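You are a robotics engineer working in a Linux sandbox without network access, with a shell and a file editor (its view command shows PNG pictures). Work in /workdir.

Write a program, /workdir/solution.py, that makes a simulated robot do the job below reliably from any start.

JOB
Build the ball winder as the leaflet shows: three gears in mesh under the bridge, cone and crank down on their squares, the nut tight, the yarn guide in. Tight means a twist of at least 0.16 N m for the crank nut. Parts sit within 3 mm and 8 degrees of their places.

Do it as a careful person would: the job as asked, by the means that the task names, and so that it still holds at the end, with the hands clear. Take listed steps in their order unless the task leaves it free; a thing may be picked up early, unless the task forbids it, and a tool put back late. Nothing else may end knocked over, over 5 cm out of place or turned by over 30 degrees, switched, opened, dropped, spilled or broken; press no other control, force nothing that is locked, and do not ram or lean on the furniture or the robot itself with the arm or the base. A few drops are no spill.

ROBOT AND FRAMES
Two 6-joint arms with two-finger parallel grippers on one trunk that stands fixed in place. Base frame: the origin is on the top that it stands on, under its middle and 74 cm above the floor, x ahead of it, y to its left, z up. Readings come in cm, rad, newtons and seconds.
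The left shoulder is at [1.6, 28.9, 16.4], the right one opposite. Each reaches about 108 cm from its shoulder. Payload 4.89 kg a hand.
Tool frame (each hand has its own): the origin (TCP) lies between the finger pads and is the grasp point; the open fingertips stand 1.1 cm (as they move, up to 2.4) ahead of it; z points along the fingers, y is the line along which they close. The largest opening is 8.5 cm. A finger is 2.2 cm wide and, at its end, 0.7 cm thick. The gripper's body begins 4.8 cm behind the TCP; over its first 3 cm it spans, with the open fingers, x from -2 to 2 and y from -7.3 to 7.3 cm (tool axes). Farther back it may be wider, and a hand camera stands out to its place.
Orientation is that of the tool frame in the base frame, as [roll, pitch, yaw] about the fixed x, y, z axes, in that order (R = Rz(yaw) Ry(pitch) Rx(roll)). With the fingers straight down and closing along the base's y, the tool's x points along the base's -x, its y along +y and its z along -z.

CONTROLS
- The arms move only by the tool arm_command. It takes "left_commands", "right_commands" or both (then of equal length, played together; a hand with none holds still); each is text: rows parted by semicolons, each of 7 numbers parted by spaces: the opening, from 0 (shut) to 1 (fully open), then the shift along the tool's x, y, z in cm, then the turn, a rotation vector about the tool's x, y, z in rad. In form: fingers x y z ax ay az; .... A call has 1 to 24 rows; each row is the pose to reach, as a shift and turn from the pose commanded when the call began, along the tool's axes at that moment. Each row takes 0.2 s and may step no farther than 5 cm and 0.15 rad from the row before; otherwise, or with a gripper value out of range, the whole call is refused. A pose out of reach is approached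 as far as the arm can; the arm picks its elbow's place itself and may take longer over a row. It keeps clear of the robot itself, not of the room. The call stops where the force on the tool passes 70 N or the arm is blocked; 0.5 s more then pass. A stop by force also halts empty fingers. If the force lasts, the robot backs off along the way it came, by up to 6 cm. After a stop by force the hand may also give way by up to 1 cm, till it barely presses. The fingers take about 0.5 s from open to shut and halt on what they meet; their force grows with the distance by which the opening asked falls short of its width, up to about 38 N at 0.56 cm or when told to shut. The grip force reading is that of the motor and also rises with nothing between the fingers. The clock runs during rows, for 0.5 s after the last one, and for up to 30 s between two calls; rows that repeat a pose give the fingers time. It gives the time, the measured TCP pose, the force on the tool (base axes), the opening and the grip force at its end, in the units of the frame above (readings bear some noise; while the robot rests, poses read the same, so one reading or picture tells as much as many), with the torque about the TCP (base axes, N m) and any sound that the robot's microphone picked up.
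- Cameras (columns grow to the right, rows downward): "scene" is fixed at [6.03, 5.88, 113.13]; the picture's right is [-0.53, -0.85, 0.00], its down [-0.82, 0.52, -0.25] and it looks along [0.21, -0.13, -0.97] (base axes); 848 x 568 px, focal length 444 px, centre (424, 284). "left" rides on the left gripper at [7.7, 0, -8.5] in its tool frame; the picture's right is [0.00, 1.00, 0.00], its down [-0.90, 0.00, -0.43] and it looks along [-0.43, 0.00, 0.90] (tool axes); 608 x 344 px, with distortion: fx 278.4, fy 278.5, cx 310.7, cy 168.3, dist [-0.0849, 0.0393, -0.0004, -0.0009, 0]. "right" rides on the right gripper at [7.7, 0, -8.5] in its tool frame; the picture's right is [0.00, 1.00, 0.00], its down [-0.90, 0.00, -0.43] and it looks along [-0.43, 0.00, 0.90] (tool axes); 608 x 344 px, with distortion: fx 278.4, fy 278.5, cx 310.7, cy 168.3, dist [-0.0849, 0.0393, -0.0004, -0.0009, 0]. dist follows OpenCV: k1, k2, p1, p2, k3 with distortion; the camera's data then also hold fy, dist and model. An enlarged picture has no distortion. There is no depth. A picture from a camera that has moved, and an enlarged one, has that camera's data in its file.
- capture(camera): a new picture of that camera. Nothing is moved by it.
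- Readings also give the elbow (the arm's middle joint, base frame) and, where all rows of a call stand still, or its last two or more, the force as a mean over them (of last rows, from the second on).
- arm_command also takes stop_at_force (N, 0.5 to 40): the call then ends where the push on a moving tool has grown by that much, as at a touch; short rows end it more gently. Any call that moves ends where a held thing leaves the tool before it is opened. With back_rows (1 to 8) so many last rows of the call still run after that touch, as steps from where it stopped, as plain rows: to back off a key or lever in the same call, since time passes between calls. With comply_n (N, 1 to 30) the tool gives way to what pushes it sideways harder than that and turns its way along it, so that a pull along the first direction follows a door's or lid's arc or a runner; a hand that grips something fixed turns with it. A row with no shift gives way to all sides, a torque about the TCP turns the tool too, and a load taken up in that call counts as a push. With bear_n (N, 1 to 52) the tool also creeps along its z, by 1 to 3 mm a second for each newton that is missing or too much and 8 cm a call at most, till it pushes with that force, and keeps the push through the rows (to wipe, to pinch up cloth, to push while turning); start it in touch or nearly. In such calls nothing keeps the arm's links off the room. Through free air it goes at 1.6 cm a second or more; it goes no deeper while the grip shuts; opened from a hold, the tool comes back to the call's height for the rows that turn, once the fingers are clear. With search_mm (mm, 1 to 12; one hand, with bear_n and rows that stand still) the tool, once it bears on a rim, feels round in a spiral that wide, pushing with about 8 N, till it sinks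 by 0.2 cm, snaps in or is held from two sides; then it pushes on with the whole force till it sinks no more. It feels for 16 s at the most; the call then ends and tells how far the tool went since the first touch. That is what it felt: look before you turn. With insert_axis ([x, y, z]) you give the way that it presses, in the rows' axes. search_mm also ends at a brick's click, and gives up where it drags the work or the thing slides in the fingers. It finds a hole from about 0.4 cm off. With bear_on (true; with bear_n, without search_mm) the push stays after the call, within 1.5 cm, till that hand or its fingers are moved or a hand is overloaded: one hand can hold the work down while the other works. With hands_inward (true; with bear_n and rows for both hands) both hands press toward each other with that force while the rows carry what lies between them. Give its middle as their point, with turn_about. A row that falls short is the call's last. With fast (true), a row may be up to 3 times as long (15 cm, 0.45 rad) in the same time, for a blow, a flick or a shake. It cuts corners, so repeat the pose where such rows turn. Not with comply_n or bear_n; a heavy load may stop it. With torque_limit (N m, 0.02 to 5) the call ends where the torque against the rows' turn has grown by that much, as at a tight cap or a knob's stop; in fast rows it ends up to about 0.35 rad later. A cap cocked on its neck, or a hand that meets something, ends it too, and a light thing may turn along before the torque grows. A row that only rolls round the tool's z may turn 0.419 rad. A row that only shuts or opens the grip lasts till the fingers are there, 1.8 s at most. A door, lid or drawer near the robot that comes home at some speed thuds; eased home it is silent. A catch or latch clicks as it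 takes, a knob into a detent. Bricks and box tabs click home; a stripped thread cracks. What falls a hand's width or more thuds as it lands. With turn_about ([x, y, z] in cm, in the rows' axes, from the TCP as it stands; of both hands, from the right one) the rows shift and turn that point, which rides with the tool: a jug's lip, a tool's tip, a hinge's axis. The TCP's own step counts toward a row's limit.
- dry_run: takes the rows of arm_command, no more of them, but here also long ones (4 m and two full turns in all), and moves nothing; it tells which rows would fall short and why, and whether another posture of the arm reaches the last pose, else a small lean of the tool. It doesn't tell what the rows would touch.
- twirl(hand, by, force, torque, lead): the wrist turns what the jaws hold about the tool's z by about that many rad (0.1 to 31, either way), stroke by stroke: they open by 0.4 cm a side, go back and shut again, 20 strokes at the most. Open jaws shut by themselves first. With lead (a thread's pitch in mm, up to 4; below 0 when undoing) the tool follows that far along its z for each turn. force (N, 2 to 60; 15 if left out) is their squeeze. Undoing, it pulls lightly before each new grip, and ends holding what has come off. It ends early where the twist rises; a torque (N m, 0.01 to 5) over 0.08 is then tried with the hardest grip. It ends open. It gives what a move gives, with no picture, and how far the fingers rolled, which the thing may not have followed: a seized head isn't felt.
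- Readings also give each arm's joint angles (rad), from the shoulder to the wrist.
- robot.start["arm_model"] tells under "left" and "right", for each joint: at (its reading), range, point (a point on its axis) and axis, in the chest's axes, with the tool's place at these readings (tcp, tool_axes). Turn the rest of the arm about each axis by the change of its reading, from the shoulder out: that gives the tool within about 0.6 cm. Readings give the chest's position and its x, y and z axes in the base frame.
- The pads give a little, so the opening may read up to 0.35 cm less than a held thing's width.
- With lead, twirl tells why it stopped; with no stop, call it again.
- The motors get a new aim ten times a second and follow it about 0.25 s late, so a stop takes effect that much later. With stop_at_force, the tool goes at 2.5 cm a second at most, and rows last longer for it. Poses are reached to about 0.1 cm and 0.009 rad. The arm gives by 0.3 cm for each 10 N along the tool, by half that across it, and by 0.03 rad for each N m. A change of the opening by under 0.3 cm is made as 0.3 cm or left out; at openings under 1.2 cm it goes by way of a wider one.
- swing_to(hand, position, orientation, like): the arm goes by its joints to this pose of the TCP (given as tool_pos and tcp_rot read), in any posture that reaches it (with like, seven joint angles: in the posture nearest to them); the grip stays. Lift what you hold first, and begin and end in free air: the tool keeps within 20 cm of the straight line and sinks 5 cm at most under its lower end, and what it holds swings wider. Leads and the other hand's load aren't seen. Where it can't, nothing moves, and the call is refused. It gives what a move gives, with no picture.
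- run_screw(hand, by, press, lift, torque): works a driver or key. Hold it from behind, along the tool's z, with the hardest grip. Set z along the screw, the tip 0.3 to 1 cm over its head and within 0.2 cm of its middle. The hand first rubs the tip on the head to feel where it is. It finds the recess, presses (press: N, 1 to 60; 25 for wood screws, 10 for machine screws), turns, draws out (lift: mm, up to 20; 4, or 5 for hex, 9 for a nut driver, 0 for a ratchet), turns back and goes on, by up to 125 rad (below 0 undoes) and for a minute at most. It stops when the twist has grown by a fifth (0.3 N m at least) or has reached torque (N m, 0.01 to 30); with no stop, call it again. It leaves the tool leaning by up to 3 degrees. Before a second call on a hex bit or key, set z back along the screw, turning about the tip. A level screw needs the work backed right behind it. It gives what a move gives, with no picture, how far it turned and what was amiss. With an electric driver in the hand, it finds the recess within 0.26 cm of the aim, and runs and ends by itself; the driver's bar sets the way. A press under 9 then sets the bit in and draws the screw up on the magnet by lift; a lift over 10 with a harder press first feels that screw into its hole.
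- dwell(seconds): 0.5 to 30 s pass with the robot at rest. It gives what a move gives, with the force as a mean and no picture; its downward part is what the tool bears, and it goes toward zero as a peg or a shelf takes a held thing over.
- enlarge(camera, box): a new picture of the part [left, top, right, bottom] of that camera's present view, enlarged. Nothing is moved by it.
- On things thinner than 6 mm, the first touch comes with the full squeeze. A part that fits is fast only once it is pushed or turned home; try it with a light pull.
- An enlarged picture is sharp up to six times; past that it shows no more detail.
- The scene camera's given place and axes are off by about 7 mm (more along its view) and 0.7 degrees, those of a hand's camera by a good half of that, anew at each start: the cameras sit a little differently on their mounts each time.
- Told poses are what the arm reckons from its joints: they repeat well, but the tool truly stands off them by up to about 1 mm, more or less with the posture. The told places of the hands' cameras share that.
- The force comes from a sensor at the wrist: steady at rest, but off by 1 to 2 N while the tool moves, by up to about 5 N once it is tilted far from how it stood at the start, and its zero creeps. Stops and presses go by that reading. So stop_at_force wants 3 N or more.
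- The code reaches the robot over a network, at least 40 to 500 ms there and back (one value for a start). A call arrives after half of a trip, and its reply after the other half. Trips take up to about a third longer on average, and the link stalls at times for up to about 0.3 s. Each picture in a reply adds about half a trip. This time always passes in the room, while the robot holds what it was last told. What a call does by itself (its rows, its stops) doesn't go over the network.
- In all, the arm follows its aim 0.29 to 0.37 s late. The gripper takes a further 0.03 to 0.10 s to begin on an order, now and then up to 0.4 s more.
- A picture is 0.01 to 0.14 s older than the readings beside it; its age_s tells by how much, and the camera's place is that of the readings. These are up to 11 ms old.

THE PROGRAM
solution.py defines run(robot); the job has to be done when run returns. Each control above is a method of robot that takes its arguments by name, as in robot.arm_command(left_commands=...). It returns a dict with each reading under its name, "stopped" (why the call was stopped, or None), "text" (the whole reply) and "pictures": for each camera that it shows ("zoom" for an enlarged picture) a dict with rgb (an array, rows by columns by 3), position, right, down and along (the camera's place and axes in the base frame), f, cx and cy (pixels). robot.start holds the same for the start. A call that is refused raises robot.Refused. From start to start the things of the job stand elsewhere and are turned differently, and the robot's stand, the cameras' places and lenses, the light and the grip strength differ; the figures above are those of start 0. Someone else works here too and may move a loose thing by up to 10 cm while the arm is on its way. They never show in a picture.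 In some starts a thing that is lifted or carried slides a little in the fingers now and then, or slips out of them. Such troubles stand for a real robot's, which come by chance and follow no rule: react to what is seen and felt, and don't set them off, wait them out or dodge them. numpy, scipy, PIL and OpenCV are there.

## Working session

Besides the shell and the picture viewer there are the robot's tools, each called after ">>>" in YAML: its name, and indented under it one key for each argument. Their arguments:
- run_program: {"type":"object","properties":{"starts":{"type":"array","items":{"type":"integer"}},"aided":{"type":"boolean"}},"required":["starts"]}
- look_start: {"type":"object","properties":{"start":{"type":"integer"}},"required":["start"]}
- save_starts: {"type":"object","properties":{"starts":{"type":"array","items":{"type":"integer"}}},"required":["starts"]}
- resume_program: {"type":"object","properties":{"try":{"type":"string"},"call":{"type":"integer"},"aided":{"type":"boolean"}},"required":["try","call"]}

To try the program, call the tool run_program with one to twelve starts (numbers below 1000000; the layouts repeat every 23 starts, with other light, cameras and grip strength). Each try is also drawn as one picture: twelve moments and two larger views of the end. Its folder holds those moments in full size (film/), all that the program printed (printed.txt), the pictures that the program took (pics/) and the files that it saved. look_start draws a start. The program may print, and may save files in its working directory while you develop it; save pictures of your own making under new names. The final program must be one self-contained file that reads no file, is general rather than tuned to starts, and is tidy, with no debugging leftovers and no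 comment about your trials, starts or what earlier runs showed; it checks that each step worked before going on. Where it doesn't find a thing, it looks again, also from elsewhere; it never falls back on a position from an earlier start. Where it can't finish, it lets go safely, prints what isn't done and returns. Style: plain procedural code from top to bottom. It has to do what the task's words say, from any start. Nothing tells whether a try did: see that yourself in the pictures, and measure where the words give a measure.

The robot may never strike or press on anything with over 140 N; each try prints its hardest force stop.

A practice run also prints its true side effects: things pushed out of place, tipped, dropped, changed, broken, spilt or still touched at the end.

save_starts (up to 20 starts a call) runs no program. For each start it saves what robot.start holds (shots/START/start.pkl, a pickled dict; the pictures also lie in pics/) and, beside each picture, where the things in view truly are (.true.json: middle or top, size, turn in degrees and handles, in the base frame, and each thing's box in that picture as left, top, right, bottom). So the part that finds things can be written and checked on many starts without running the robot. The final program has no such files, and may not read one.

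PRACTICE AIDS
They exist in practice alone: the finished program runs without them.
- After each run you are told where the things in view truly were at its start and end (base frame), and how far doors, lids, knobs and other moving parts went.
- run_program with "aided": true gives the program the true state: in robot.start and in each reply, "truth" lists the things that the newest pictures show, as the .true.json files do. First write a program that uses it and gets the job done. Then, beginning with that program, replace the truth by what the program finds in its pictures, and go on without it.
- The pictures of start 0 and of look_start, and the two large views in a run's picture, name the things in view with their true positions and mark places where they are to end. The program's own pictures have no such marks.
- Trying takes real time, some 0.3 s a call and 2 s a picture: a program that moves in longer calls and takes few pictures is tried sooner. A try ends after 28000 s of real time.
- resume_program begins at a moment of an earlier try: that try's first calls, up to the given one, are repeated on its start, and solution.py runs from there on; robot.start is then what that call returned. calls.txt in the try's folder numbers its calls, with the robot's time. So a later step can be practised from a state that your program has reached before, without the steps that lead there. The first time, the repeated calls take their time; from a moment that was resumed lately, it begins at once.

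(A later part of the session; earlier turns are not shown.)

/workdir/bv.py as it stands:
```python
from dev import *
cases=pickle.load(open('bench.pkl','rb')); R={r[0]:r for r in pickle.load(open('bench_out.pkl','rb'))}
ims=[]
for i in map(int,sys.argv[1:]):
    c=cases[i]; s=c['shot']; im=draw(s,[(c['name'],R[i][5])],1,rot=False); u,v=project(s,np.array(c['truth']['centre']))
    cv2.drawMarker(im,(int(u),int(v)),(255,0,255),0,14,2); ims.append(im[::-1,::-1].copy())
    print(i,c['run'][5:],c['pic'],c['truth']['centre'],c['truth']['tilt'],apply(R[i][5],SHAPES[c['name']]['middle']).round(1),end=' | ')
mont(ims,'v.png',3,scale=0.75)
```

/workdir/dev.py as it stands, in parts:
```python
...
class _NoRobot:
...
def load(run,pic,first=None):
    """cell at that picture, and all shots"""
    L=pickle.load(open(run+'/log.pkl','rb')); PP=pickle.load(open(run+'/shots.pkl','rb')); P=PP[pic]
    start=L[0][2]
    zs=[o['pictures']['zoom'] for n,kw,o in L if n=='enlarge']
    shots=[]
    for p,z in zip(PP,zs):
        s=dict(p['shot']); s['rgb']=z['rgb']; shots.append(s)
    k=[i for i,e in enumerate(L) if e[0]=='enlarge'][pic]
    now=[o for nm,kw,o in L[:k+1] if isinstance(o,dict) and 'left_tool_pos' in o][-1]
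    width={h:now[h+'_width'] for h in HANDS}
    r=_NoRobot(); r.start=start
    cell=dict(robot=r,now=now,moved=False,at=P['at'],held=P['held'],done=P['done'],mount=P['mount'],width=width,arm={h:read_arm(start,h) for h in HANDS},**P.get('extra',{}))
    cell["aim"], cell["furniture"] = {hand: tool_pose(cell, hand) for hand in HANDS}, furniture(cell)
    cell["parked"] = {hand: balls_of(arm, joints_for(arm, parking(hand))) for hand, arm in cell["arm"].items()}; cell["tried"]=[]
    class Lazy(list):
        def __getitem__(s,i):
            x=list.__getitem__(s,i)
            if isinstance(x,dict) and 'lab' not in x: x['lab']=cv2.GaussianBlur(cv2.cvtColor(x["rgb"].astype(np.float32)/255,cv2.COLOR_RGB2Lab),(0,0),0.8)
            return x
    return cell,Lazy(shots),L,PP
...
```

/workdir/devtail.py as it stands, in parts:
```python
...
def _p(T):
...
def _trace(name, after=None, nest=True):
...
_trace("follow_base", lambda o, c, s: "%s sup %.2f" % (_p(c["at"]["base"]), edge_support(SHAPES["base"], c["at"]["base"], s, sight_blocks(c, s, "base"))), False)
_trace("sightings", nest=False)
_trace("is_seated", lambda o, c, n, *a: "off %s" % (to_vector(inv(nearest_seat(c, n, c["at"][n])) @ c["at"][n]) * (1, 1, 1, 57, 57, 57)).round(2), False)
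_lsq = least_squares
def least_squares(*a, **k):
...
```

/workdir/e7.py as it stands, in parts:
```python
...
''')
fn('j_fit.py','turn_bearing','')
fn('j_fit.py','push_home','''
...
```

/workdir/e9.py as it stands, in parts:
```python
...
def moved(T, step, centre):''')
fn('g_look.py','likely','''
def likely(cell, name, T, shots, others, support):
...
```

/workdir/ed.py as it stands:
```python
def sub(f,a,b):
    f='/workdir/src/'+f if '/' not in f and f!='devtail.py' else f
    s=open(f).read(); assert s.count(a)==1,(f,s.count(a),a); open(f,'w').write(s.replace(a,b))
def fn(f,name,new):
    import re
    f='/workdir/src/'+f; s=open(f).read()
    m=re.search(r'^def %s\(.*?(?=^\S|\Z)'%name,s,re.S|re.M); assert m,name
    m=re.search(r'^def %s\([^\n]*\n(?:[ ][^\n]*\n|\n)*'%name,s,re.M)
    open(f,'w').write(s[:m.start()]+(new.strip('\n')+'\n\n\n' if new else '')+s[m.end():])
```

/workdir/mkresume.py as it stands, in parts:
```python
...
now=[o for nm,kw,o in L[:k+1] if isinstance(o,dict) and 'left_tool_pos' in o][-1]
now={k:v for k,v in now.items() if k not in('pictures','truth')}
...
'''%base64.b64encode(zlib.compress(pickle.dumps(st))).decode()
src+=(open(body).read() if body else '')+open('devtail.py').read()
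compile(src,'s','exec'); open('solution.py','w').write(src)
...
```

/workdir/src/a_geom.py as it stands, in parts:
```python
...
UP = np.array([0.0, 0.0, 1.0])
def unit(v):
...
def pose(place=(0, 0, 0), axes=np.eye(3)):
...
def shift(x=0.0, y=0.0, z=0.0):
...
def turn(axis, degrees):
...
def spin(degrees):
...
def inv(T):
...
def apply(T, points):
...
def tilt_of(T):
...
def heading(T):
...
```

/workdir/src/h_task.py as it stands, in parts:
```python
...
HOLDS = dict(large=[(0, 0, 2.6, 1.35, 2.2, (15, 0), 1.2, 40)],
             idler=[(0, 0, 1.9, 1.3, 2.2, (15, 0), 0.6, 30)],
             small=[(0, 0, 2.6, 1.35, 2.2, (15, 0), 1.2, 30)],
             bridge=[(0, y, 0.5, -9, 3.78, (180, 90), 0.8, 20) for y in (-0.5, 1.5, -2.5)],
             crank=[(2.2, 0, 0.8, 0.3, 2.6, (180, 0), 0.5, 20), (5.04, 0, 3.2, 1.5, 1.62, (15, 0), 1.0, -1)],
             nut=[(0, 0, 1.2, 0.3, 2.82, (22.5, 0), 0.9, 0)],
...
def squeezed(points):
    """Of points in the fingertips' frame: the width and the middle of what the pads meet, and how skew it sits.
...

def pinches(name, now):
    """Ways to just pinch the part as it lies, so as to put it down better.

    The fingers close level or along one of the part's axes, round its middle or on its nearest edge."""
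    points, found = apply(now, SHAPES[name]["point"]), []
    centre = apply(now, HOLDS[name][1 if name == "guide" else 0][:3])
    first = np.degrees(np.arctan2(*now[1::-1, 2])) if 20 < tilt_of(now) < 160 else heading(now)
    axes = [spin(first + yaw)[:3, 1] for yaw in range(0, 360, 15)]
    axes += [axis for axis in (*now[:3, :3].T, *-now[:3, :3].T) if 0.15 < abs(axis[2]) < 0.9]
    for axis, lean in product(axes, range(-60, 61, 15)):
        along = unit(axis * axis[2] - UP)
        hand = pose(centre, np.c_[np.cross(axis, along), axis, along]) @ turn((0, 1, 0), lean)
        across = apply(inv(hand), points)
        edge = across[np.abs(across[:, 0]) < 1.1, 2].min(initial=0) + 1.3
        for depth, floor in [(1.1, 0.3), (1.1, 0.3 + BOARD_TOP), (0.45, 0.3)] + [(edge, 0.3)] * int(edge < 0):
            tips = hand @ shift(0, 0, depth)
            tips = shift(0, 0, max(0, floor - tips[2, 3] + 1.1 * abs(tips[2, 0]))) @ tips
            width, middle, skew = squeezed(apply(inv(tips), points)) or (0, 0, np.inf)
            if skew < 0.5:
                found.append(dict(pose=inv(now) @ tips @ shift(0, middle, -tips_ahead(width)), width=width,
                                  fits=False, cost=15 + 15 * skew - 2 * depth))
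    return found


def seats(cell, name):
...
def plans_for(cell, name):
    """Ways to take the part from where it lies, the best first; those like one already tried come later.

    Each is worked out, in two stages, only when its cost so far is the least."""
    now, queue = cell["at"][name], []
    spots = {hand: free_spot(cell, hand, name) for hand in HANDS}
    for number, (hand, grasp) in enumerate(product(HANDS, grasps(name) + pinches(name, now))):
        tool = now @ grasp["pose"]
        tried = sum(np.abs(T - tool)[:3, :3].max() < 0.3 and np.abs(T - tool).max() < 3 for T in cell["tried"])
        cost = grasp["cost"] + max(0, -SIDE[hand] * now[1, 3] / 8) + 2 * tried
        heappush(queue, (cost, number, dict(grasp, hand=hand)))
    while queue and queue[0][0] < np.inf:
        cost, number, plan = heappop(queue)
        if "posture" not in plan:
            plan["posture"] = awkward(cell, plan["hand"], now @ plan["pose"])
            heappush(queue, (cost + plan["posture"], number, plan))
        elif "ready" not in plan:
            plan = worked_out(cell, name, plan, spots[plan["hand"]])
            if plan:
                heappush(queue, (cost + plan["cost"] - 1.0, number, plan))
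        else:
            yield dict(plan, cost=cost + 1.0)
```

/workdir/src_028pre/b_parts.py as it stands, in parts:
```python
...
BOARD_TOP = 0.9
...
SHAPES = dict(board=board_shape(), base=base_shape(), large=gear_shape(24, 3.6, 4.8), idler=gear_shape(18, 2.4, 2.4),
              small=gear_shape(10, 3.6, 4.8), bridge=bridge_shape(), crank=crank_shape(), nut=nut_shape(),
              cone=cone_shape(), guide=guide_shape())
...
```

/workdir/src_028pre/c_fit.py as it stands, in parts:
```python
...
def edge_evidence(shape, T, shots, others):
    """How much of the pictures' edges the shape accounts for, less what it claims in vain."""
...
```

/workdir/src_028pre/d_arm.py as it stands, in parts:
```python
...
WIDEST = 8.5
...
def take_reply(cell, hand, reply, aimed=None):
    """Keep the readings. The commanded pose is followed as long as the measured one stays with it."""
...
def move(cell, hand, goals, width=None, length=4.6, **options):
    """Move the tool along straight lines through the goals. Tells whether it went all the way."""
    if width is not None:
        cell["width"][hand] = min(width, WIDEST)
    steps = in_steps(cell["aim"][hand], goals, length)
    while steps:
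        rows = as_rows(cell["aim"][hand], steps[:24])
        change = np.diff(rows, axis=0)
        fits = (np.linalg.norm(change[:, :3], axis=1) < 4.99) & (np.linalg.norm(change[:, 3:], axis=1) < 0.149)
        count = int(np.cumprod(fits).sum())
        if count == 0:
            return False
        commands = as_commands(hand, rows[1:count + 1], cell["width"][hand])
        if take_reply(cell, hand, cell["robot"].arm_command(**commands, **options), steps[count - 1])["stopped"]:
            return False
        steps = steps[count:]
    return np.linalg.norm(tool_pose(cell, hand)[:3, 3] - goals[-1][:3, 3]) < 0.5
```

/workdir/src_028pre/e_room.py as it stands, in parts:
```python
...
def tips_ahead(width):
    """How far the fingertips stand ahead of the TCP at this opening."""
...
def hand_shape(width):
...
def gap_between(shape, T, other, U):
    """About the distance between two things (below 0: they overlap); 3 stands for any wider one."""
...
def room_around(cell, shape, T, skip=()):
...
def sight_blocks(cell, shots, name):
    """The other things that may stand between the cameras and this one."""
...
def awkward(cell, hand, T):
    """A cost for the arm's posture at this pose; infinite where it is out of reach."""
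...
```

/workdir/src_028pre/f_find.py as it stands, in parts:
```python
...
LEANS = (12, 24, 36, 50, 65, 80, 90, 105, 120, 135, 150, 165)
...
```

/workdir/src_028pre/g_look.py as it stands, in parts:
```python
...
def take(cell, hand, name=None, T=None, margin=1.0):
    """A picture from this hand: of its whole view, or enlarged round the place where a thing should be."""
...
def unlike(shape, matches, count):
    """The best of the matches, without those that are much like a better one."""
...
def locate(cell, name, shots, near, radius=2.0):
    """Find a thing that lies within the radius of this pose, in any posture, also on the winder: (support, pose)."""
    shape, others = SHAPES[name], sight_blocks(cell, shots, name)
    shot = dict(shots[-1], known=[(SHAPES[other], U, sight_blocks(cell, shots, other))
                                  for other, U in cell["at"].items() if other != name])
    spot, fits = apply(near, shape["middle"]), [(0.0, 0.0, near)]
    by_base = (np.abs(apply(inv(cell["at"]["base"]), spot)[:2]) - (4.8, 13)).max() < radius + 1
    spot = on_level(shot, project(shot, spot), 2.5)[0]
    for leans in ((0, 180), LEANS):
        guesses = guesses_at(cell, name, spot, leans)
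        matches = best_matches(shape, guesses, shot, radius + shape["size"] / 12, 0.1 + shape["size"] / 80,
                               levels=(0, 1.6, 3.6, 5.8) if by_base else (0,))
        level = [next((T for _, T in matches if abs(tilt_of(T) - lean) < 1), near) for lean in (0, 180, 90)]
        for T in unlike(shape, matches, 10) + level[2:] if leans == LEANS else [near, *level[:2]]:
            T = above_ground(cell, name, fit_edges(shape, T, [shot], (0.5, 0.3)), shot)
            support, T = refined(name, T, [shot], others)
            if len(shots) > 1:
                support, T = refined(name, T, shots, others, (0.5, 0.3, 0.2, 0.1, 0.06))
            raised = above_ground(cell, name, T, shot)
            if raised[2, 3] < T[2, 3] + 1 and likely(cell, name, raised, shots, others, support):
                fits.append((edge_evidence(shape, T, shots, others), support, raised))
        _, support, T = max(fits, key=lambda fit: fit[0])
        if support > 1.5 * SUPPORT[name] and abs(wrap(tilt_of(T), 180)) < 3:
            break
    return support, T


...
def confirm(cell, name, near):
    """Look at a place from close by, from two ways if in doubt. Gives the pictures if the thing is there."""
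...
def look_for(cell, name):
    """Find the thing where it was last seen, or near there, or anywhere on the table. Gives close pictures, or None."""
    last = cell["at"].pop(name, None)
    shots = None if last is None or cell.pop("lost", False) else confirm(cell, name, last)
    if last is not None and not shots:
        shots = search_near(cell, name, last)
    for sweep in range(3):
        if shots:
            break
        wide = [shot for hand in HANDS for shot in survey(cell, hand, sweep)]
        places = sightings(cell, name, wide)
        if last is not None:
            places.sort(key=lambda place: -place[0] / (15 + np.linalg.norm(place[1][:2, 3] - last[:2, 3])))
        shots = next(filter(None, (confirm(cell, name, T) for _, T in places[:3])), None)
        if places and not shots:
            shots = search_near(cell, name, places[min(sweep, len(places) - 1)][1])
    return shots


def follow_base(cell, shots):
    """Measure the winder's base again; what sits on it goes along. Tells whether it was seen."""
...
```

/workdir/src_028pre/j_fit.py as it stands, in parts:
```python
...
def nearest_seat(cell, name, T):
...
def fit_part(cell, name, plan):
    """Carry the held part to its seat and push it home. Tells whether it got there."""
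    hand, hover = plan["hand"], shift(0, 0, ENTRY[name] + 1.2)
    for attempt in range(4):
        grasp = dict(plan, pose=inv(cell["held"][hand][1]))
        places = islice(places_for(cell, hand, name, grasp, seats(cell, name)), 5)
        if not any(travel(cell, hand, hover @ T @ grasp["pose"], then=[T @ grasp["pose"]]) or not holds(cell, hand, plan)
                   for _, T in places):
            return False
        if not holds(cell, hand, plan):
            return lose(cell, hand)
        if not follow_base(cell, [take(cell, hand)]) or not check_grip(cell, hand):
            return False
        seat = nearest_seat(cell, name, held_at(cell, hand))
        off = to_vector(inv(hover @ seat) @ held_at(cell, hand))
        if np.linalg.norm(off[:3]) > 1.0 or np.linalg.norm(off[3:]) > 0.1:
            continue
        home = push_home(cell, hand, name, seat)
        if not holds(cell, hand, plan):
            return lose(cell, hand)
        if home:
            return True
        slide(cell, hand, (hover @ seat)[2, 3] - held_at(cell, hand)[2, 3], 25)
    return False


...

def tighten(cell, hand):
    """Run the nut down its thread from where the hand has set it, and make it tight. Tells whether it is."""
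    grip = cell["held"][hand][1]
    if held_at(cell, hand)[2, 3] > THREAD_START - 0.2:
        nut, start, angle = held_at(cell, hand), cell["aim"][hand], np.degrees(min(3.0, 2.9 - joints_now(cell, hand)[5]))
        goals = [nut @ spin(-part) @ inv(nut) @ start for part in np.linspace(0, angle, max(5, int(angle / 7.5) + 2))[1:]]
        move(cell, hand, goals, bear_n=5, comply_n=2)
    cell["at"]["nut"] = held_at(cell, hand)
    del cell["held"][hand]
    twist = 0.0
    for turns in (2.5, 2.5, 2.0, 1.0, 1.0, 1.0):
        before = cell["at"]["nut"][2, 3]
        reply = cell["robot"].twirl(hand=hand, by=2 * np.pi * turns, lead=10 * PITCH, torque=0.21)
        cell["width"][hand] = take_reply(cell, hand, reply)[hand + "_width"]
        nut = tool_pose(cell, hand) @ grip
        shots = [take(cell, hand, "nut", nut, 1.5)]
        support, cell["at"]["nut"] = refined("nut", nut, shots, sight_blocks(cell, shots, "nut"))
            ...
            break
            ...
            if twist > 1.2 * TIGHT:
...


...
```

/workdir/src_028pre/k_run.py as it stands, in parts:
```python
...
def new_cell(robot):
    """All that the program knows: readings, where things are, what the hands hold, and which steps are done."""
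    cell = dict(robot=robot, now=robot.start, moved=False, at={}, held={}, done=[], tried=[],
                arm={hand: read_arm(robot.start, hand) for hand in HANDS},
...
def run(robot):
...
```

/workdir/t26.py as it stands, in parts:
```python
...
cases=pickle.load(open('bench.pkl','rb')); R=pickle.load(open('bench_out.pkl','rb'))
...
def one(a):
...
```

```bash
cd /workdir && kill -- -$(cat /tmp/bash_jobs.1000/8c441270ce20/pid); cat > e10.py <<'EOF'
from ed import *
fn('h_task.py','places_for','''
def places_for(cell, hand, name, grasp, targets):
    """Those of the target poses at which this hand can let go of the part, about the best first: (cost, pose)."""
    hand_open, queue = hand_shape(round(min(WIDEST, grasp["width"] + 0.9), 1)), []
    for number, (cost, T) in enumerate(targets):
        tool = T @ grasp["pose"]
        if apply(tool, hand_open["corners"])[:, 2].min() > BOARD_TOP + 0.1:
            heappush(queue, (cost + (180 - tilt_of(tool)) / 15 + 0.5, number, False))
    while queue and queue[0][0] < np.inf:
        cost, number, rated = heappop(queue)
        own, T = targets[number]
        tool = T @ grasp["pose"]
        if not rated:
            heappush(queue, (own + awkward(cell, hand, tool), number, True))
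        elif (all(room_around(cell, hand_open, tool @ shift(0, 0, -back), [name]) > 0.1 for back in (0, 3))
              and awkward(cell, hand, shift(0, 0, 8) @ tool) < np.inf):
            yield cost, T
''')
EOF
python3 e10.py; cat > t27.py <<'EOF'
import cProfile,pstats,sys
sys.argv=['x','none']
src=open('t26.py').read().split('with Pool')[0]
exec(src)
T=[r for r in R if r[0]==3][0][5]
cProfile.run('print(one((3,T)))','prof.out'); pstats.Stats('prof.out').sort_stats('cumtime').print_stats(18)
EOF
python3 t27.py | cut -c1-150; python3 bv.py 46
```

```text
#3 025_start29 nut (42 -13 2.3) t90: r c25 l0 ->t45 r DIRECT c0 l0  52s
Fri Dec 25 23:39:47 2026    prof.out

         32689971 function calls (32683303 primitive calls) in 51.753 seconds

   Ordered by: cumulative time
   List reduced from 208 to 18 due to restriction <18>

   ncalls  tottime  percall  cumtime  percall filename:lineno(function)
        1    0.000    0.000   51.753   51.753 {built-in method builtins.exec}
        1    0.000    0.000   51.753   51.753 <string>:1(<module>)
        1    0.003    0.003   51.753   51.753 <string>:11(one)
        3    0.000    0.000   51.369   17.123 {built-in method builtins.next}
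        4    0.067    0.017   51.336   12.834 /workdir/src/h_task.py:149(plans_for)
     1584    0.115    0.000   45.415    0.029 /workdir/src/h_task.py:126(worked_out)
    17569    0.153    0.000   26.085    0.001 /workdir/src/e_room.py:42(room_around)
   161125    5.755    0.000   23.419    0.000 /workdir/src/e_room.py:31(gap_between)
     7770    0.078    0.000   17.172    0.002 /workdir/src/e_room.py:97(awkward)
     1334    0.198    0.000   14.568    0.011 /workdir/src/h_task.py:89(places_for)
     7346    1.294    0.000   12.751    0.002 /workdir/src/d_arm.py:40(joints_for)
    96036    1.564    0.000    8.580    0.000 /workdir/src/a_geom.py:168(clearance)
  1447891    6.561    0.000    6.561    0.000 {method 'reduce' of 'numpy.ufunc' objects}
    60272    3.244    0.000    5.991    0.000 /workdir/src/d_arm.py:29(forward)
      666    0.259    0.000    5.767    0.009 /workdir/src/h_task.py:117(rests)
300191/293531    0.057    0.000    5.028    0.000 {built-in method builtins.max}
    96036    4.519    0.000    4.519    0.000 {method 'reduceat' of 'numpy.ufunc' objects}
   610011    3.984    0.000    4.149    0.000 /workdir/src/a_geom.py:43(apply)


46 027_start61 55 [27.7, 3.0, 2.6] 48 [27.6  3.   2.7] | 
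```

View /workdir/v.png

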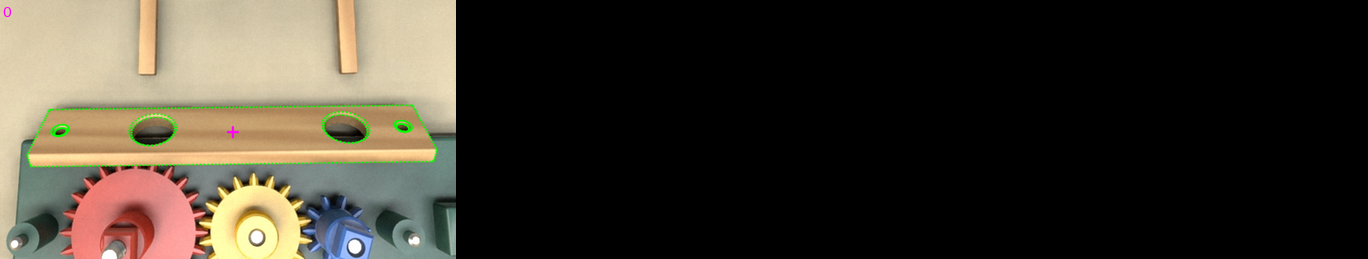

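```bash
cd /workdir && cat > e10.py <<'EOF'
from ed import *
fn('h_task.py','pinches','''
def pinches(name, now):
    """Ways to just pinch the part as it lies, so as to put it down better.

    The fingers close level or along one of the part's axes, round its middle or on its nearest edge."""
    points, found = apply(now, SHAPES[name]["point"]), []
    places = dict(bridge=[(0, y, 0.45) for y in (0, -5, 5)], guide=[(0, 0, 5.5)]).get(name, [HOLDS[name][0][:3]])
    first = np.degrees(np.arctan2(*now[1::-1, 2])) if 20 < tilt_of(now) < 160 else heading(now)
    axes = [spin(first + yaw)[:3, 1] for yaw in range(0, 360, 15)]
    axes += [axis for axis in (*now[:3, :3].T, *-now[:3, :3].T) if 0.15 < abs(axis[2]) < 0.9]
    for place, axis, lean in product(places, axes, range(-60, 61, 15)):
        along = unit(axis * axis[2] - UP)
        hand = pose(apply(now, place), np.c_[np.cross(axis, along), axis, along]) @ turn((0, 1, 0), lean)
        across = apply(inv(hand), points)
        edge = across[np.abs(across[:, 0]) < 1.1, 2].min(initial=0) + 1.3
        for depth, floor in [(1.1, 0.3), (1.1, 0.3 + BOARD_TOP), (0.45, 0.3)] + [(edge, 0.3)] * int(edge < 0):
            tips = hand @ shift(0, 0, depth)
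            tips = shift(0, 0, max(0, floor - tips[2, 3] + 1.1 * abs(tips[2, 0]))) @ tips
            width, middle, skew = squeezed(apply(inv(tips), points)) or (0, 0, np.inf)
            if skew < 1:
                found.append(dict(pose=inv(now) @ tips @ shift(0, middle, -tips_ahead(width)), width=width, fits=False,
                                  cost=15 + 15 * skew + 20 * (skew > 0.5) - 2 * depth + abs(place[1]) / 2))
    return found
''')
sub('h_task.py','''                heappush(queue, (cost + plan["cost"] - 1.0, number, plan))
        else:
            yield dict(plan, cost=cost + 1.0)''','''                plan["cost"] += cost
                heappush(queue, (0.85 * plan["cost"] - 0.3, number, plan))
        else:
            yield plan''')
sub('h_task.py','''"""Ways to take the part from where it lies, the best first;''','''"""Ways to take the part from where it lies, about the best first;''')
EOF
python3 e10.py; timeout 560 python3 t26.py 3 6 7 19 26 43 44 46 $(seq 47 80)
```

```text
#3 025_start29 nut (42 -13 2.3) t90: r c25 l0 ->t45 r DIRECT c0 l0  34s
#6 025_start37 nut (18 -42 1.4) t90: r c32 l45 ->t90 r c22 l15 ->t15 r DIRECT c0 l0  37s
#7 025_start37 nut (40 -12 2.3) t90: r c22 l15 ->t15 r DIRECT c0 l0  27s
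#19 027_start35 crank (10 2 1.3) t90: r c37 l30 ->t62 r c18 l21 ->t0 r DIRECT c1 l0  9s
#26 027_start56 nut (17 -19 1.4) t90: r c24 l0 ->t30 r DIRECT c0 l0  17s
#43 027_start59 small (35 -3 2.6) t119: r c26 l45 ->t29 r DIRECT c0 l0  21s
#44 027_start59 guide (35 -15 1.5) t90: r c26 l45 ->t90 r DIRECT c13 l60  6s
#46 027_start61 bridge (28 3 2.6) t49: NONE  17s
#48 027_start61 crank (19 -25 3.6) t8: r DIRECT c5 l12  1s
#49 027_start61 crank (22 -6 4.8) t106: r c27 l42 ->t18 r DIRECT c1 l0  13s
#51 027_start61 guide (33 -20 1.5) t89: l DIRECT c17 l40  1s
#53 027_start61 guide (43 -20 1.5) t87: r c15 l0 ->t87 r DIRECT c13 l60  2s
#55 027_start61 guide (39 -19 1.5) t90: r c14 l0 ->t90 r DIRECT c13 l60  2s
#56 027_start61 guide (40 -20 1.5) t91: r c16 l10 ->t91 r DIRECT c13 l60  2s
#57 027_start63 nut (33 4 1.9) t180: l c34 l45 ->t75 l c19 l26 ->t0 l DIRECT c0 l0  56s
#58 027_start63 nut (23 8 8.1) t176: l c32 l60 ->t56 l c14 l46 ->t0 l DIRECT c0 l0  48s
#60 027_start63 guide (30 -12 1.5) t87: r DIRECT c12 l57  1s
#62 027_start65 large (29 14 4.2) t14: l DIRECT c1 l14  1s
#64 027_start65 small (27 -0 4.5) t0: l DIRECT c0 l0  1s
#67 027_start65 crank (20 -20 3.4) t18: r c13 l5 ->t0 r DIRECT c2 l0  2s
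#69 027_start65 crank (40 -11 2.0) t99: r c29 l0 ->t42 r DIRECT c1 l0  16s
#70 027_start65 crank (42 -24 2.2) t90: r c22 l30 ->t15 r DIRECT c1 l0  11s
#71 027_start65 crank (29 4 5.0) t42: l DIRECT c4 l42  1s
#72 027_start65 cone (30 -8 5.6) t12: r DIRECT c1 l12  1s
#73 027_start65 cone (31 -8 5.6) t11: r DIRECT c1 l11  1s
#74 027_start65 guide (30 -12 1.5) t92: r c21 l0 ->t92 r DIRECT c13 l60  4s
```

```bash
cd /workdir && cat > e10.py <<'EOF'
from ed import *
sub('h_task.py','''    axes += [axis for axis in (*now[:3, :3].T, *-now[:3, :3].T) if 0.15 < abs(axis[2]) < 0.9]''',
'''    axes += [unit(side * axis * (1, 1, slope)) for axis, side, slope in product(now[:3, :3].T, (1, -1), (1, 0.4))
             if 0.15 < abs(axis[2]) < 0.9]''')
sub('h_task.py','The fingers close level or along one of the part\'s axes, round its middle or on its nearest edge.','The fingers close level, along one of the part\'s axes or in between, round its middle or on its nearest edge.')
EOF
python3 e10.py; cat > t27.py <<'EOF'
import sys,collections
sys.argv=['x','none']
exec(open('t26.py').read().split('with Pool')[0])
T=[r for r in R if r[0]==46][0][5]; c=cases[46]; cell=dict(c['cell'],robot=_NoRobot()); cell['at']=dict(cell['at'],bridge=T)
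P=pinches('bridge',T); print(len(P)); rows=[]
for p in P:
    tool=T@p['pose']; w=p['width']
    own=gap_between(hand_shape(round(w+0.4,1)),tool,SHAPES['bridge'],T)
    rooms=[room_around(cell,hand_shape(round(min(8.5,w+0.9),1)),tool@shift(0,0,-b),['bridge']) for b in (0,0.7,2.5,4.5)]
    rows.append((min(rooms+[own+0.3]),own,np.round(rooms,2),tool[:3,1].round(2),tool[:3,2].round(2),round(w,1),round(p['cost'])))
for r in sorted(rows,key=lambda r:-r[0])[:8]: print(r)
print(one((46,T)))
EOF
python3 t27.py
```

```text
1082
(np.float32(0.31191778), np.float32(0.01191777), array([0.33, 0.33, 0.77, 1.79], dtype=float32), array([-0.94, -0.01, -0.33]), array([ 0.17, -0.86, -0.47]), np.float64(0.8), 30)
(np.float32(0.27015334), np.float32(-0.029846668), array([0.37, 0.45, 1.09, 1.7 ], dtype=float32), array([-0.96, -0.27, -0.  ]), array([-0.13,  0.48, -0.87]), np.float64(1.5), 26)
(np.float32(0.27015334), np.float32(-0.029846668), array([0.37, 0.45, 1.09, 2.19], dtype=float32), array([0.96, 0.27, 0.  ]), array([-0.13,  0.48, -0.87]), np.float64(1.5), 26)
(np.float32(0.21341044), np.float32(-0.086589575), array([0.26, 0.4 , 0.46, 1.13], dtype=float32), array([0.94, 0.01, 0.33]), array([ 0.23,  0.71, -0.67]), np.float64(0.8), 26)
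(np.float32(0.21341044), np.float32(-0.086589575), array([0.26, 0.4 , 0.46, 1.13], dtype=float32), array([-0.94, -0.01, -0.33]), array([ 0.23,  0.71, -0.67]), np.float64(0.8), 26)
(np.float32(0.17303014), np.float32(-0.12696987), array([0.54, 0.55, 0.97, 1.74], dtype=float32), array([-1.  , -0.01,  0.  ]), array([-0.  ,  0.5 , -0.87]), np.float64(1.2), 22)
(np.float32(0.17303014), np.float32(-0.12696987), array([0.54, 0.55, 0.97, 1.74], dtype=float32), array([1.  , 0.01, 0.  ]), array([-0.  ,  0.5 , -0.87]), np.float64(1.2), 22)
(np.float32(0.12730318), np.float32(-0.17269683), array([0.29, 0.4 , 0.66, 1.34], dtype=float32), array([-0.96, -0.27, -0.  ]), array([ 0.19, -0.68, -0.71]), np.float64(1.0), 51)
#46 027_start61 bridge (28 3 2.6) t49: NONE  23s
```

```bash
cd /workdir && cat > e10.py <<'EOF'
from ed import *
sub('h_task.py','''    axes += [unit(side * axis * (1, 1, slope)) for axis, side, slope in product(now[:3, :3].T, (1, -1), (1, 0.4))
             if 0.15 < abs(axis[2]) < 0.9]''','''    axes += [axis for axis in (*now[:3, :3].T, *-now[:3, :3].T) if 0.15 < abs(axis[2]) < 0.9]''')
sub('h_task.py','The fingers close level, along one of the part\'s axes or in between, round its middle or on its nearest edge.','The fingers close level or along one of the part\'s axes, round its middle or on its nearest edge.')
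sub('h_task.py','if skew < 1:','if skew < 0.5:')
sub('h_task.py','15 * skew + 20 * (skew > 0.5) - 2','15 * skew - 2')
sub('g_look.py','''        for T in unlike(shape, matches, 10) + level[2:] if leans == LEANS else [near, *level[:2]]:''',
'''        seated = [seat for seat in [nearest_seat(cell, name, near)] if np.hypot(*(seat - near)[:2, 3]) < radius + 1]
        for T in unlike(shape, matches, 10) + level[2:] if leans == LEANS else [near, *level[:2], *seated]:''')
sub('g_look.py','''    shots = None if last is None or cell.pop("lost", False) else confirm(cell, name, last)
''','''    shots = None if last is None or cell["lost"] else confirm(cell, name, last)
    cell["lost"] = False
''')
sub('k_run.py','moved=False, at={}','moved=False, lost=False, at={}')
sub('j_fit.py','''def tighten(cell, hand):''','''def follow_crank(cell, hand):
    """See where the crank stands now, since the nut may have dragged it round."""
    shots = [take(cell, hand)]
    others, ways = sight_blocks(cell, shots, "crank"), [cell["at"]["crank"] @ spin(way) for way in range(0, 360, 2)]
    cell["at"]["crank"] = max(ways, key=lambda T: edge_evidence(SHAPES["crank"], T, shots, others))


def tighten(cell, hand):''')
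sub('j_fit.py','''    follow_base(cell, [take(cell, hand)])
    shots = [take(cell, hand, name, cell["at"][name])]''','''    wide = [take(cell, hand)]
    follow_base(cell, wide)
    if name == "nut":
        follow_crank(cell, wide)
    shots = [take(cell, hand, name, cell["at"][name])]''')
sub('j_fit.py','''def follow_crank(cell, hand):''','''def follow_crank(cell, shots):''')
sub('j_fit.py','''    shots = [take(cell, hand)]
    others, ways''','''    others, ways''')
sub('d_arm.py','''        if take_reply(cell, hand, cell["robot"].arm_command(**commands, **options), steps[count - 1])["stopped"]:
            return False
''','''        try:
            reply = cell["robot"].arm_command(**commands, **options)
        except cell["robot"].Refused:
            return False
        if take_reply(cell, hand, reply, steps[count - 1])["stopped"]:
            return False
''')
sub('devtail.py','''_trace("sightings", nest=False)''','''_trace("sightings", nest=False)
_trace("follow_crank", lambda o, c, s: _p(c["at"]["crank"]), False)
for _n in ("search_near", "confirm"): _trace(_n)''')
sub('./mkresume.py','moved=False,at=','moved=False,lost=False,at=')
sub('./dev.py','moved=False,at=','moved=False,lost=False,at=')
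EOF
python3 e10.py; ./build.sh devtail.py
```

```text
(no output)
```

>>> run_program:
  starts: [66,67,68,70,71,73,74,76,79,80]
  aided: true

```text
start 66: the program ran to its end; ended at 879 s after 439 calls; force stops 0; side effects: none; picture: runs/028_start66/film.png
truly, at the start (base frame, cm): large gear middle [22.5, 39.7, 3.3], turned -90.0 degrees; idler gear middle [38.4, 31.6, 2.1], turned -65.0 degrees; small gear middle [42.1, 12.0, 3.3], turned 170.0 degrees; gear bridge middle [34.2, 2.0, 2.2], turned -90.0 degrees; winding cone middle [29.8, -16.9, 4.9], turned 99.0 degrees; winder crank middle [12.9, 0.5, 2.7], turned 103.0 degrees; yarn guide middle [28.7, -29.0, 6.5], turned -90.0 degrees; crank nut middle [16.5, -34.1, 1.9], turned 158.0 degrees; ball winder leaflet middle [58.5, 2.0, 13.3], turned -90.0 degrees; winder project board middle [30.7, 2.0, 1.4], turned -90.0 degrees
truly, at the end (base frame, cm): large gear middle [22.6, 8.2, 4.7], turned -90.0 degrees; gear bridge middle [22.6, 3.8, 5.4], turned -90.0 degrees; winding cone middle [22.7, -2.5, 9.9], turned 119.0 degrees; winder crank middle [20.2, 8.1, 8.0], turned -180.0 degrees; yarn guide middle [22.7, -9.3, 7.7], turned 0.0 degrees; crank nut middle [22.6, 8.2, 8.1], turned -169.0 degrees
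The winder is built.
cpu 82 s, pictures 80

start 67: the program ran to its end; ended at 694 s after 341 calls; force stops 0; side effects: none; picture: runs/028_start67/film.png
truly, at the start (base frame, cm): large gear middle [11.9, -4.3, 2.9], turned 83.0 degrees; idler gear middle [29.9, 38.8, 2.1], turned 39.0 degrees; small gear middle [33.4, 21.7, 3.3], turned -6.0 degrees; gear bridge middle [34.2, 2.1, 2.2], turned -90.0 degrees; winding cone middle [28.7, -19.0, 4.9], turned -90.0 degrees; winder crank middle [16.3, -36.2, 3.1], turned -94.0 degrees; yarn guide middle [28.7, -29.0, 6.5], turned -90.0 degrees; crank nut middle [24.7, -29.7, 1.9], turned 73.0 degrees; ball winder leaflet middle [58.5, 2.0, 13.3], turned -90.0 degrees; winder project board middle [30.7, 2.0, 1.4], turned -90.0 degrees
truly, at the end (base frame, cm): large gear middle [22.5, 8.3, 4.7], turned 1.0 degrees; idler gear middle [22.6, 2.0, 3.5], turned -100.0 degrees; gear bridge middle [22.6, 3.9, 5.4], turned -89.0 degrees; winding cone middle [22.7, -2.3, 9.9], turned -55.0 degrees; winder crank middle [20.1, 8.3, 8.0], turned -179.0 degrees; yarn guide middle [22.7, -9.1, 7.7], turned 0.0 degrees; crank nut middle [22.5, 8.3, 8.1], turned 145.0 degrees
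The winder is built.
cpu 81 s, pictures 68

start 68: the program ran to its end; ended at 998 s after 490 calls; force stops 0; side effects: none; picture: runs/028_start68/film.png
truly, at the start (base frame, cm): large gear middle [16.0, 25.0, 2.9], turned -30.0 degrees; idler gear middle [36.8, 30.0, 2.1], turned 37.0 degrees; small gear middle [40.7, 13.5, 3.3], turned -34.0 degrees; gear bridge middle [39.2, -2.9, 2.2], turned -90.0 degrees; winding cone middle [33.7, -24.0, 4.9], turned -90.0 degrees; winder crank middle [18.0, -28.5, 2.8], turned -20.0 degrees; yarn guide middle [33.7, -34.0, 6.5], turned -90.0 degrees; crank nut middle [28.6, -41.4, 1.9], turned -66.0 degrees; ball winder leaflet middle [63.5, -3.0, 13.3], turned -90.0 degrees; winder project board middle [35.7, -3.0, 1.4], turned -90.0 degrees; winder base middle [27.7, -3.0, 4.7], turned -90.0 degrees
truly, at the end (base frame, cm): large gear middle [27.6, 3.3, 4.7], turned 0.0 degrees; small gear middle [27.7, -7.3, 4.7], turned -89.0 degrees; gear bridge middle [27.6, -1.1, 5.4], turned -89.0 degrees; winding cone middle [27.6, -7.3, 9.9], turned -89.0 degrees; winder crank middle [25.2, 3.3, 8.0], turned -180.0 degrees; yarn guide middle [27.7, -14.1, 7.7], turned 0.0 degrees; crank nut middle [27.6, 3.3, 8.1], turned -33.0 degrees
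The winder is built.
cpu 147 s, pictures 87

start 70: the program ran to its end; ended at 683 s after 324 calls; force stops 0; side effects: none; picture: runs/028_start70/film.png
truly, at the start (base frame, cm): large gear middle [23.3, 23.1, 3.3], turned -158.0 degrees; idler gear middle [34.2, 34.5, 2.1], turned -52.0 degrees; small gear middle [40.3, 3.4, 3.3], turned -161.0 degrees; gear bridge middle [34.2, -3.0, 2.2], turned -90.0 degrees; winding cone middle [33.6, -21.2, 4.9], turned -78.0 degrees; winder crank middle [11.8, -7.8, 2.2], turned 62.0 degrees; yarn guide middle [28.7, -34.0, 6.5], turned -90.0 degrees; crank nut middle [23.7, -32.0, 1.9], turned 77.0 degrees; ball winder leaflet middle [58.5, -3.0, 13.3], turned -90.0 degrees; winder project board middle [30.7, -3.0, 1.4], turned -90.0 degrees; winder base middle [22.7, -3.0, 4.7], turned -90.0 degrees
truly, at the end (base frame, cm): small gear middle [22.6, -7.3, 4.7], turned 162.0 degrees; gear bridge middle [22.6, -1.0, 5.4], turned -90.0 degrees; winding cone middle [22.6, -7.3, 9.9], turned -108.0 degrees; winder crank middle [20.1, 3.2, 8.0], turned -179.0 degrees; yarn guide middle [22.7, -14.1, 7.7], turned 2.0 degrees
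The winder is built.
cpu 86 s, pictures 67

start 71: the program ran to its end; ended at 689 s after 302 calls; force stops 0; side effects: none; picture: runs/028_start71/film.png
truly, at the start (base frame, cm): large gear middle [12.1, 27.9, 2.9], turned -152.0 degrees; idler gear middle [31.2, 30.1, 2.1], turned -28.0 degrees; small gear middle [42.9, 3.3, 3.3], turned 25.0 degrees; gear bridge middle [34.2, 2.0, 2.2], turned -90.0 degrees; winding cone middle [31.5, -20.0, 4.9], turned -54.0 degrees; winder crank middle [12.5, -23.6, 2.8], turned -135.0 degrees; yarn guide middle [28.7, -29.0, 6.5], turned -90.0 degrees; crank nut middle [13.0, -17.0, 1.0], turned -61.0 degrees; ball winder leaflet middle [58.2, 1.2, 13.3], turned -89.0 degrees
truly, at the end (base frame, cm): large gear middle [22.6, 8.2, 4.7], turned -90.0 degrees; idler gear middle [22.7, 1.8, 3.5], turned -100.0 degrees; gear bridge middle [22.6, 3.8, 5.4], turned -90.0 degrees; winding cone middle [22.7, -2.5, 9.9], turned -74.0 degrees; winder crank middle [20.2, 8.2, 8.0], turned -180.0 degrees; yarn guide middle [22.7, -9.2, 7.7], turned 0.0 degrees; crank nut middle [22.6, 8.2, 8.1], turned -34.0 degrees
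The winder is built.
cpu 82 s, pictures 63

start 73: the program ran to its end; ended at 701 s after 341 calls; force stops 0; side effects: none; picture: runs/028_start73/film.png
truly, at the start (base frame, cm): large gear middle [20.9, 28.1, 3.3], turned -79.0 degrees; idler gear middle [32.8, 31.6, 2.1], turned -150.0 degrees; small gear middle [37.2, 21.2, 3.3], turned -61.0 degrees; gear bridge middle [34.2, 2.0, 2.2], turned -90.0 degrees; winding cone middle [36.8, -17.3, 4.9], turned -114.0 degrees; winder crank middle [11.3, -26.8, 2.7], turned 34.0 degrees; yarn guide middle [28.7, -29.0, 6.5], turned -90.0 degrees; crank nut middle [20.5, -35.9, 1.9], turned -138.0 degrees; ball winder leaflet middle [58.5, 2.0, 13.3], turned -90.0 degrees
truly, at the end (base frame, cm): large gear middle [22.4, 8.5, 4.7], turned -92.0 degrees; idler gear middle [22.4, 2.1, 3.5], turned 162.0 degrees; gear bridge middle [22.4, 4.1, 5.4], turned -89.0 degrees; winding cone middle [22.5, -2.2, 9.9], turned -122.0 degrees; winder crank middle [20.0, 8.5, 8.0], turned 178.0 degrees; yarn guide middle [22.6, -8.9, 7.7], turned 0.0 degrees; crank nut middle [22.3, 8.5, 8.1], turned -100.0 degrees
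The winder is built.
cpu 78 s, pictures 69

start 74: the program ran to its end; ended at 1038 s after 432 calls; force stops 0; side effects: none; picture: runs/028_start74/film.png
truly, at the start (base frame, cm): large gear middle [20.1, 37.1, 3.3], turned 142.0 degrees; idler gear middle [32.3, 38.7, 2.1], turned -126.0 degrees; small gear middle [33.6, 17.4, 3.3], turned -118.0 degrees; gear bridge middle [34.2, 2.0, 2.2], turned -90.0 degrees; winding cone middle [37.8, -15.8, 4.9], turned -95.0 degrees; winder crank middle [10.7, -24.3, 2.2], turned 32.0 degrees; yarn guide middle [28.7, -29.0, 6.5], turned -90.0 degrees; crank nut middle [24.9, -28.7, 1.9], turned -117.0 degrees; ball winder leaflet middle [58.1, 0.6, 13.3], turned -89.0 degrees; winder project board middle [30.7, 2.0, 1.4], turned -90.0 degrees
truly, at the end (base frame, cm): large gear middle [22.6, 8.3, 4.7], turned 90.0 degrees; idler gear middle [22.6, 1.9, 3.5], turned -179.0 degrees; small gear middle [22.6, -2.3, 4.7], turned -160.0 degrees; gear bridge middle [22.6, 3.9, 5.4], turned -90.0 degrees; winding cone middle [22.6, -2.4, 9.9], turned -70.0 degrees; winder crank middle [20.2, 8.3, 8.0], turned -180.0 degrees; yarn guide middle [22.7, -9.1, 7.7], turned 1.0 degrees; crank nut middle [22.6, 8.3, 8.1], turned -35.0 degrees
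The winder is built.
cpu 494 s, pictures 87

start 76: the program ran to its end; ended at 810 s after 426 calls; force stops 0; side effects: none; picture: runs/028_start76/film.png
truly, at the start (base frame, cm): large gear middle [21.9, 17.6, 3.3], turned -96.0 degrees; idler gear middle [34.7, 34.3, 2.1], turned -95.0 degrees; small gear middle [44.5, 15.9, 3.3], turned 3.0 degrees; gear bridge middle [39.2, -3.0, 2.2], turned -90.0 degrees; winding cone middle [37.0, -25.0, 4.9], turned -13.0 degrees; winder crank middle [27.2, -39.5, 3.1], turned 12.0 degrees; yarn guide middle [33.7, -34.0, 6.5], turned -90.0 degrees; ball winder leaflet middle [63.2, -7.6, 13.3], turned -90.0 degrees; winder project board middle [35.7, -3.0, 1.4], turned -90.0 degrees; winder base middle [27.7, -3.0, 4.7], turned -90.0 degrees
truly, at the end (base frame, cm): large gear middle [27.6, 3.2, 4.7], turned -90.0 degrees; idler gear middle [27.7, -3.2, 3.5], turned -179.0 degrees; small gear middle [27.6, -7.5, 4.7], turned -60.0 degrees; gear bridge middle [27.7, -1.1, 5.4], turned -90.0 degrees; winding cone middle [27.6, -7.4, 9.9], turned 30.0 degrees; winder crank middle [25.3, 3.2, 8.0], turned -180.0 degrees; yarn guide middle [27.7, -14.2, 7.7], turned -1.0 degrees; crank nut middle [27.6, 3.2, 8.1], turned -169.0 degrees
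The winder is built.
cpu 58 s, pictures 75

start 79: the program ran to its end; ended at 843 s after 362 calls; force stops 0; side effects: none; picture: runs/028_start79/film.png
truly, at the start (base frame, cm): large gear middle [13.0, 8.4, 2.4], turned 25.0 degrees; idler gear middle [37.4, 31.7, 2.1], turned 123.0 degrees; small gear middle [44.8, -0.8, 3.3], turned -156.0 degrees; gear bridge middle [39.2, -2.9, 2.2], turned -90.0 degrees; winding cone middle [33.7, -24.0, 4.9], turned -90.0 degrees; winder crank middle [22.9, -31.5, 3.1], turned -149.0 degrees; yarn guide middle [33.7, -34.0, 6.5], turned -90.0 degrees; crank nut middle [16.9, -18.9, 1.4], turned -95.0 degrees; ball winder leaflet middle [63.3, 1.9, 13.3], turned -91.0 degrees; winder project board middle [35.7, -3.0, 1.4], turned -90.0 degrees; winder base middle [27.7, -3.0, 4.7], turned -90.0 degrees
truly, at the end (base frame, cm): large gear middle [27.6, 3.2, 4.7], turned 90.0 degrees; idler gear middle [27.6, -3.2, 3.5], turned 60.0 degrees; small gear middle [27.7, -7.4, 4.7], turned -128.0 degrees; gear bridge middle [27.7, -1.1, 5.4], turned -90.0 degrees; winding cone middle [27.7, -7.5, 9.9], turned -38.0 degrees; winder crank middle [25.2, 3.2, 8.0], turned 179.0 degrees; yarn guide middle [27.7, -14.2, 7.7], turned 0.0 degrees; crank nut middle [27.6, 3.2, 8.1], turned -55.0 degrees
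The winder is built.
cpu 115 s, pictures 74

start 80: the program ran to its end; ended at 735 s after 350 calls; force stops 0; side effects: none; picture: runs/028_start80/film.png
truly, at the start (base frame, cm): large gear middle [17.2, 18.6, 3.0], turned 1.0 degrees; idler gear middle [36.4, 28.4, 2.1], turned -61.0 degrees; small gear middle [44.3, 14.1, 3.3], turned -21.0 degrees; gear bridge middle [39.2, -2.9, 2.2], turned -90.0 degrees; winding cone middle [45.3, -24.1, 4.9], turned -173.0 degrees; yarn guide middle [33.7, -34.0, 6.5], turned -90.0 degrees; crank nut middle [13.1, -1.2, 1.0], turned 77.0 degrees; ball winder leaflet middle [63.5, -3.0, 13.3], turned -90.0 degrees; winder project board middle [35.7, -3.0, 1.4], turned -90.0 degrees; winder base middle [27.7, -3.0, 4.7], turned -90.0 degrees
truly, at the end (base frame, cm): large gear middle [27.6, 3.2, 4.7], turned 3.0 degrees; idler gear middle [27.7, -3.1, 3.5], turned -100.0 degrees; gear bridge middle [27.7, -1.1, 5.4], turned -90.0 degrees; winding cone middle [27.7, -7.4, 9.9], turned -92.0 degrees; winder crank middle [25.3, 3.1, 8.0], turned -177.0 degrees; yarn guide middle [27.7, -14.2, 7.7], turned 1.0 degrees; crank nut middle [27.7, 3.2, 8.1], turned -116.0 degrees
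The winder is built.
cpu 80 s, pictures 73
```

```bash
cd /workdir; cp -r src src_028; ./ev.sh 028; grep -E "follow_base|^> do_step|calibrate|follow_crank" runs/028_start73/notes.txt | cut -c1-140; grep -h follow_crank runs/028*/notes.txt
```

```text
028_start66: [cr] pd [nu] pd 0.02 0.44 [co] PUSH! PUSH! PUSH! srch PUSH! FIT! pd [gu] 
028_start67: [cr] pd [nu] 0.04 0.48 [co] LOSE FIT! [gu] 
028_start68: [id] LOSE FIT! [br] srch PUSH! [cr] pd [nu] 0.33 [co] PUSH! PUSH! PUSH! PUSH! FIT! pd CI! [gu] 
028_start70: [la] CI! [nu] 0.01 0.28 [gu] 
028_start71: [sm] srch [nu] 0.05 0.40 [gu] 
028_start73: [cr] pd srch [nu] TH! 0.46 [gu] 
028_start74: [la] srch PUSH! [cr] LOSE pd LOSE pd pd LOSE FIT! LOSE pd [nu] pd 0.36 [gu] 
028_start76: [nu] pd srch 0.32 [co] PUSH! PUSH! PUSH! PUSH! FIT! pd [gu] 
028_start79: [la] LOSE FIT! [id] LOSE FIT! [nu] pd 0.03 0.25 [gu] 
028_start80: [cr] pd [nu] pd 0.44 [gu] 
= calibrate  right -> True [0.0744, -0.0523, -0.7885, -0.0062, 0.0035, -0.0] base (22.67 2.05 0.00 h0.1 t0.0) 
= calibrate  left -> True [0.2311, -0.1113, 0.0273, -0.002, 0.0052, 0.0009] base (22.72 1.96 0.00 h0.1 t0.0) 
> do_step  large #48 t=51
    = follow_base  [pic12] -> True (22.71 1.99 0.00 h0.0 t0.0) sup 0.54 
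    = follow_base  [pic14] -> True (22.69 1.97 0.01 h0.1 t0.0) sup 0.75 
> do_step  idler #74 t=106
    = follow_base  [pic18] -> True (22.74 1.97 0.01 h0.2 t0.0) sup 0.72 
    = follow_base  [pic20] -> True (22.72 1.96 0.01 h0.1 t0.0) sup 0.73 
> do_step  small #99 t=143
    = follow_base  [pic24] -> True (22.71 1.98 0.01 h0.1 t0.0) sup 0.89 
    = follow_base  [pic26] -> True (22.69 1.99 0.01 h0.1 t0.0) sup 0.84 
> do_step  bridge #125 t=181
    = follow_base  [pic30] -> True (22.71 1.98 0.01 h0.0 t0.0) sup 0.84 
    = follow_base  [pic32] -> True (22.71 1.96 0.01 h0.1 t0.0) sup 0.85 
> do_step  crank #151 t=221
    = follow_base  [pic40] -> True (22.83 1.94 0.01 h0.0 t0.0) sup 0.79 
    = follow_base  [pic42] -> True (22.73 1.95 -0.00 h0.3 t0.0) sup 0.84 
> do_step  nut #208 t=346
    = follow_base  [pic50] -> True (22.64 1.99 -0.00 h0.4 t0.0) sup 0.79 
    = follow_base  [pic55] -> True (22.41 2.19 -0.00 h1.0 t0.0) sup 0.84 
    = follow_crank  [pic55] -> None (22.36 8.45 6.07 h178.0 t4.8) 
> do_step  cone #277 t=605
    = follow_base  [pic59] -> True (22.39 2.27 -0.01 h1.1 t0.0) sup 0.80 
    = follow_base  [pic61] -> True (22.37 2.29 -0.01 h1.1 t0.0) sup 0.81 
> do_step  guide #314 t=662
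    = follow_base  [pic65] -> True (22.40 2.32 -0.01 h1.1 t0.0) sup 0.77 
    = follow_base  [pic67] -> True (22.40 2.30 -0.02 h1.1 t0.0) sup 0.79 
    = follow_crank  [pic55] -> None (22.80 8.15 6.05 h-179.4 t5.1) 
    = follow_crank  [pic51] -> None (22.59 8.36 6.28 h-178.7 t6.1) 
    = follow_crank  [pic58] -> None (27.57 3.37 6.12 h-178.1 t4.7) 
    = follow_crank  [pic53] -> None (22.66 3.34 6.14 h-179.6 t4.7) 
    = follow_crank  [pic49] -> None (22.70 8.10 6.10 h-179.5 t4.4) 
    = follow_crank  [pic55] -> None (22.36 8.45 6.07 h178.0 t4.8) 
    = follow_crank  [pic73] -> None (22.60 8.22 6.18 h-179.7 t5.0) 
    = follow_crank  [pic50] -> None (27.67 3.16 6.08 h180.0 t4.6) 
    = follow_crank  [pic58] -> None (27.59 3.26 6.15 h-180.0 t4.6) 
    = follow_crank  [pic56] -> None (27.61 3.13 6.14 h-179.6 t5.2) 
```

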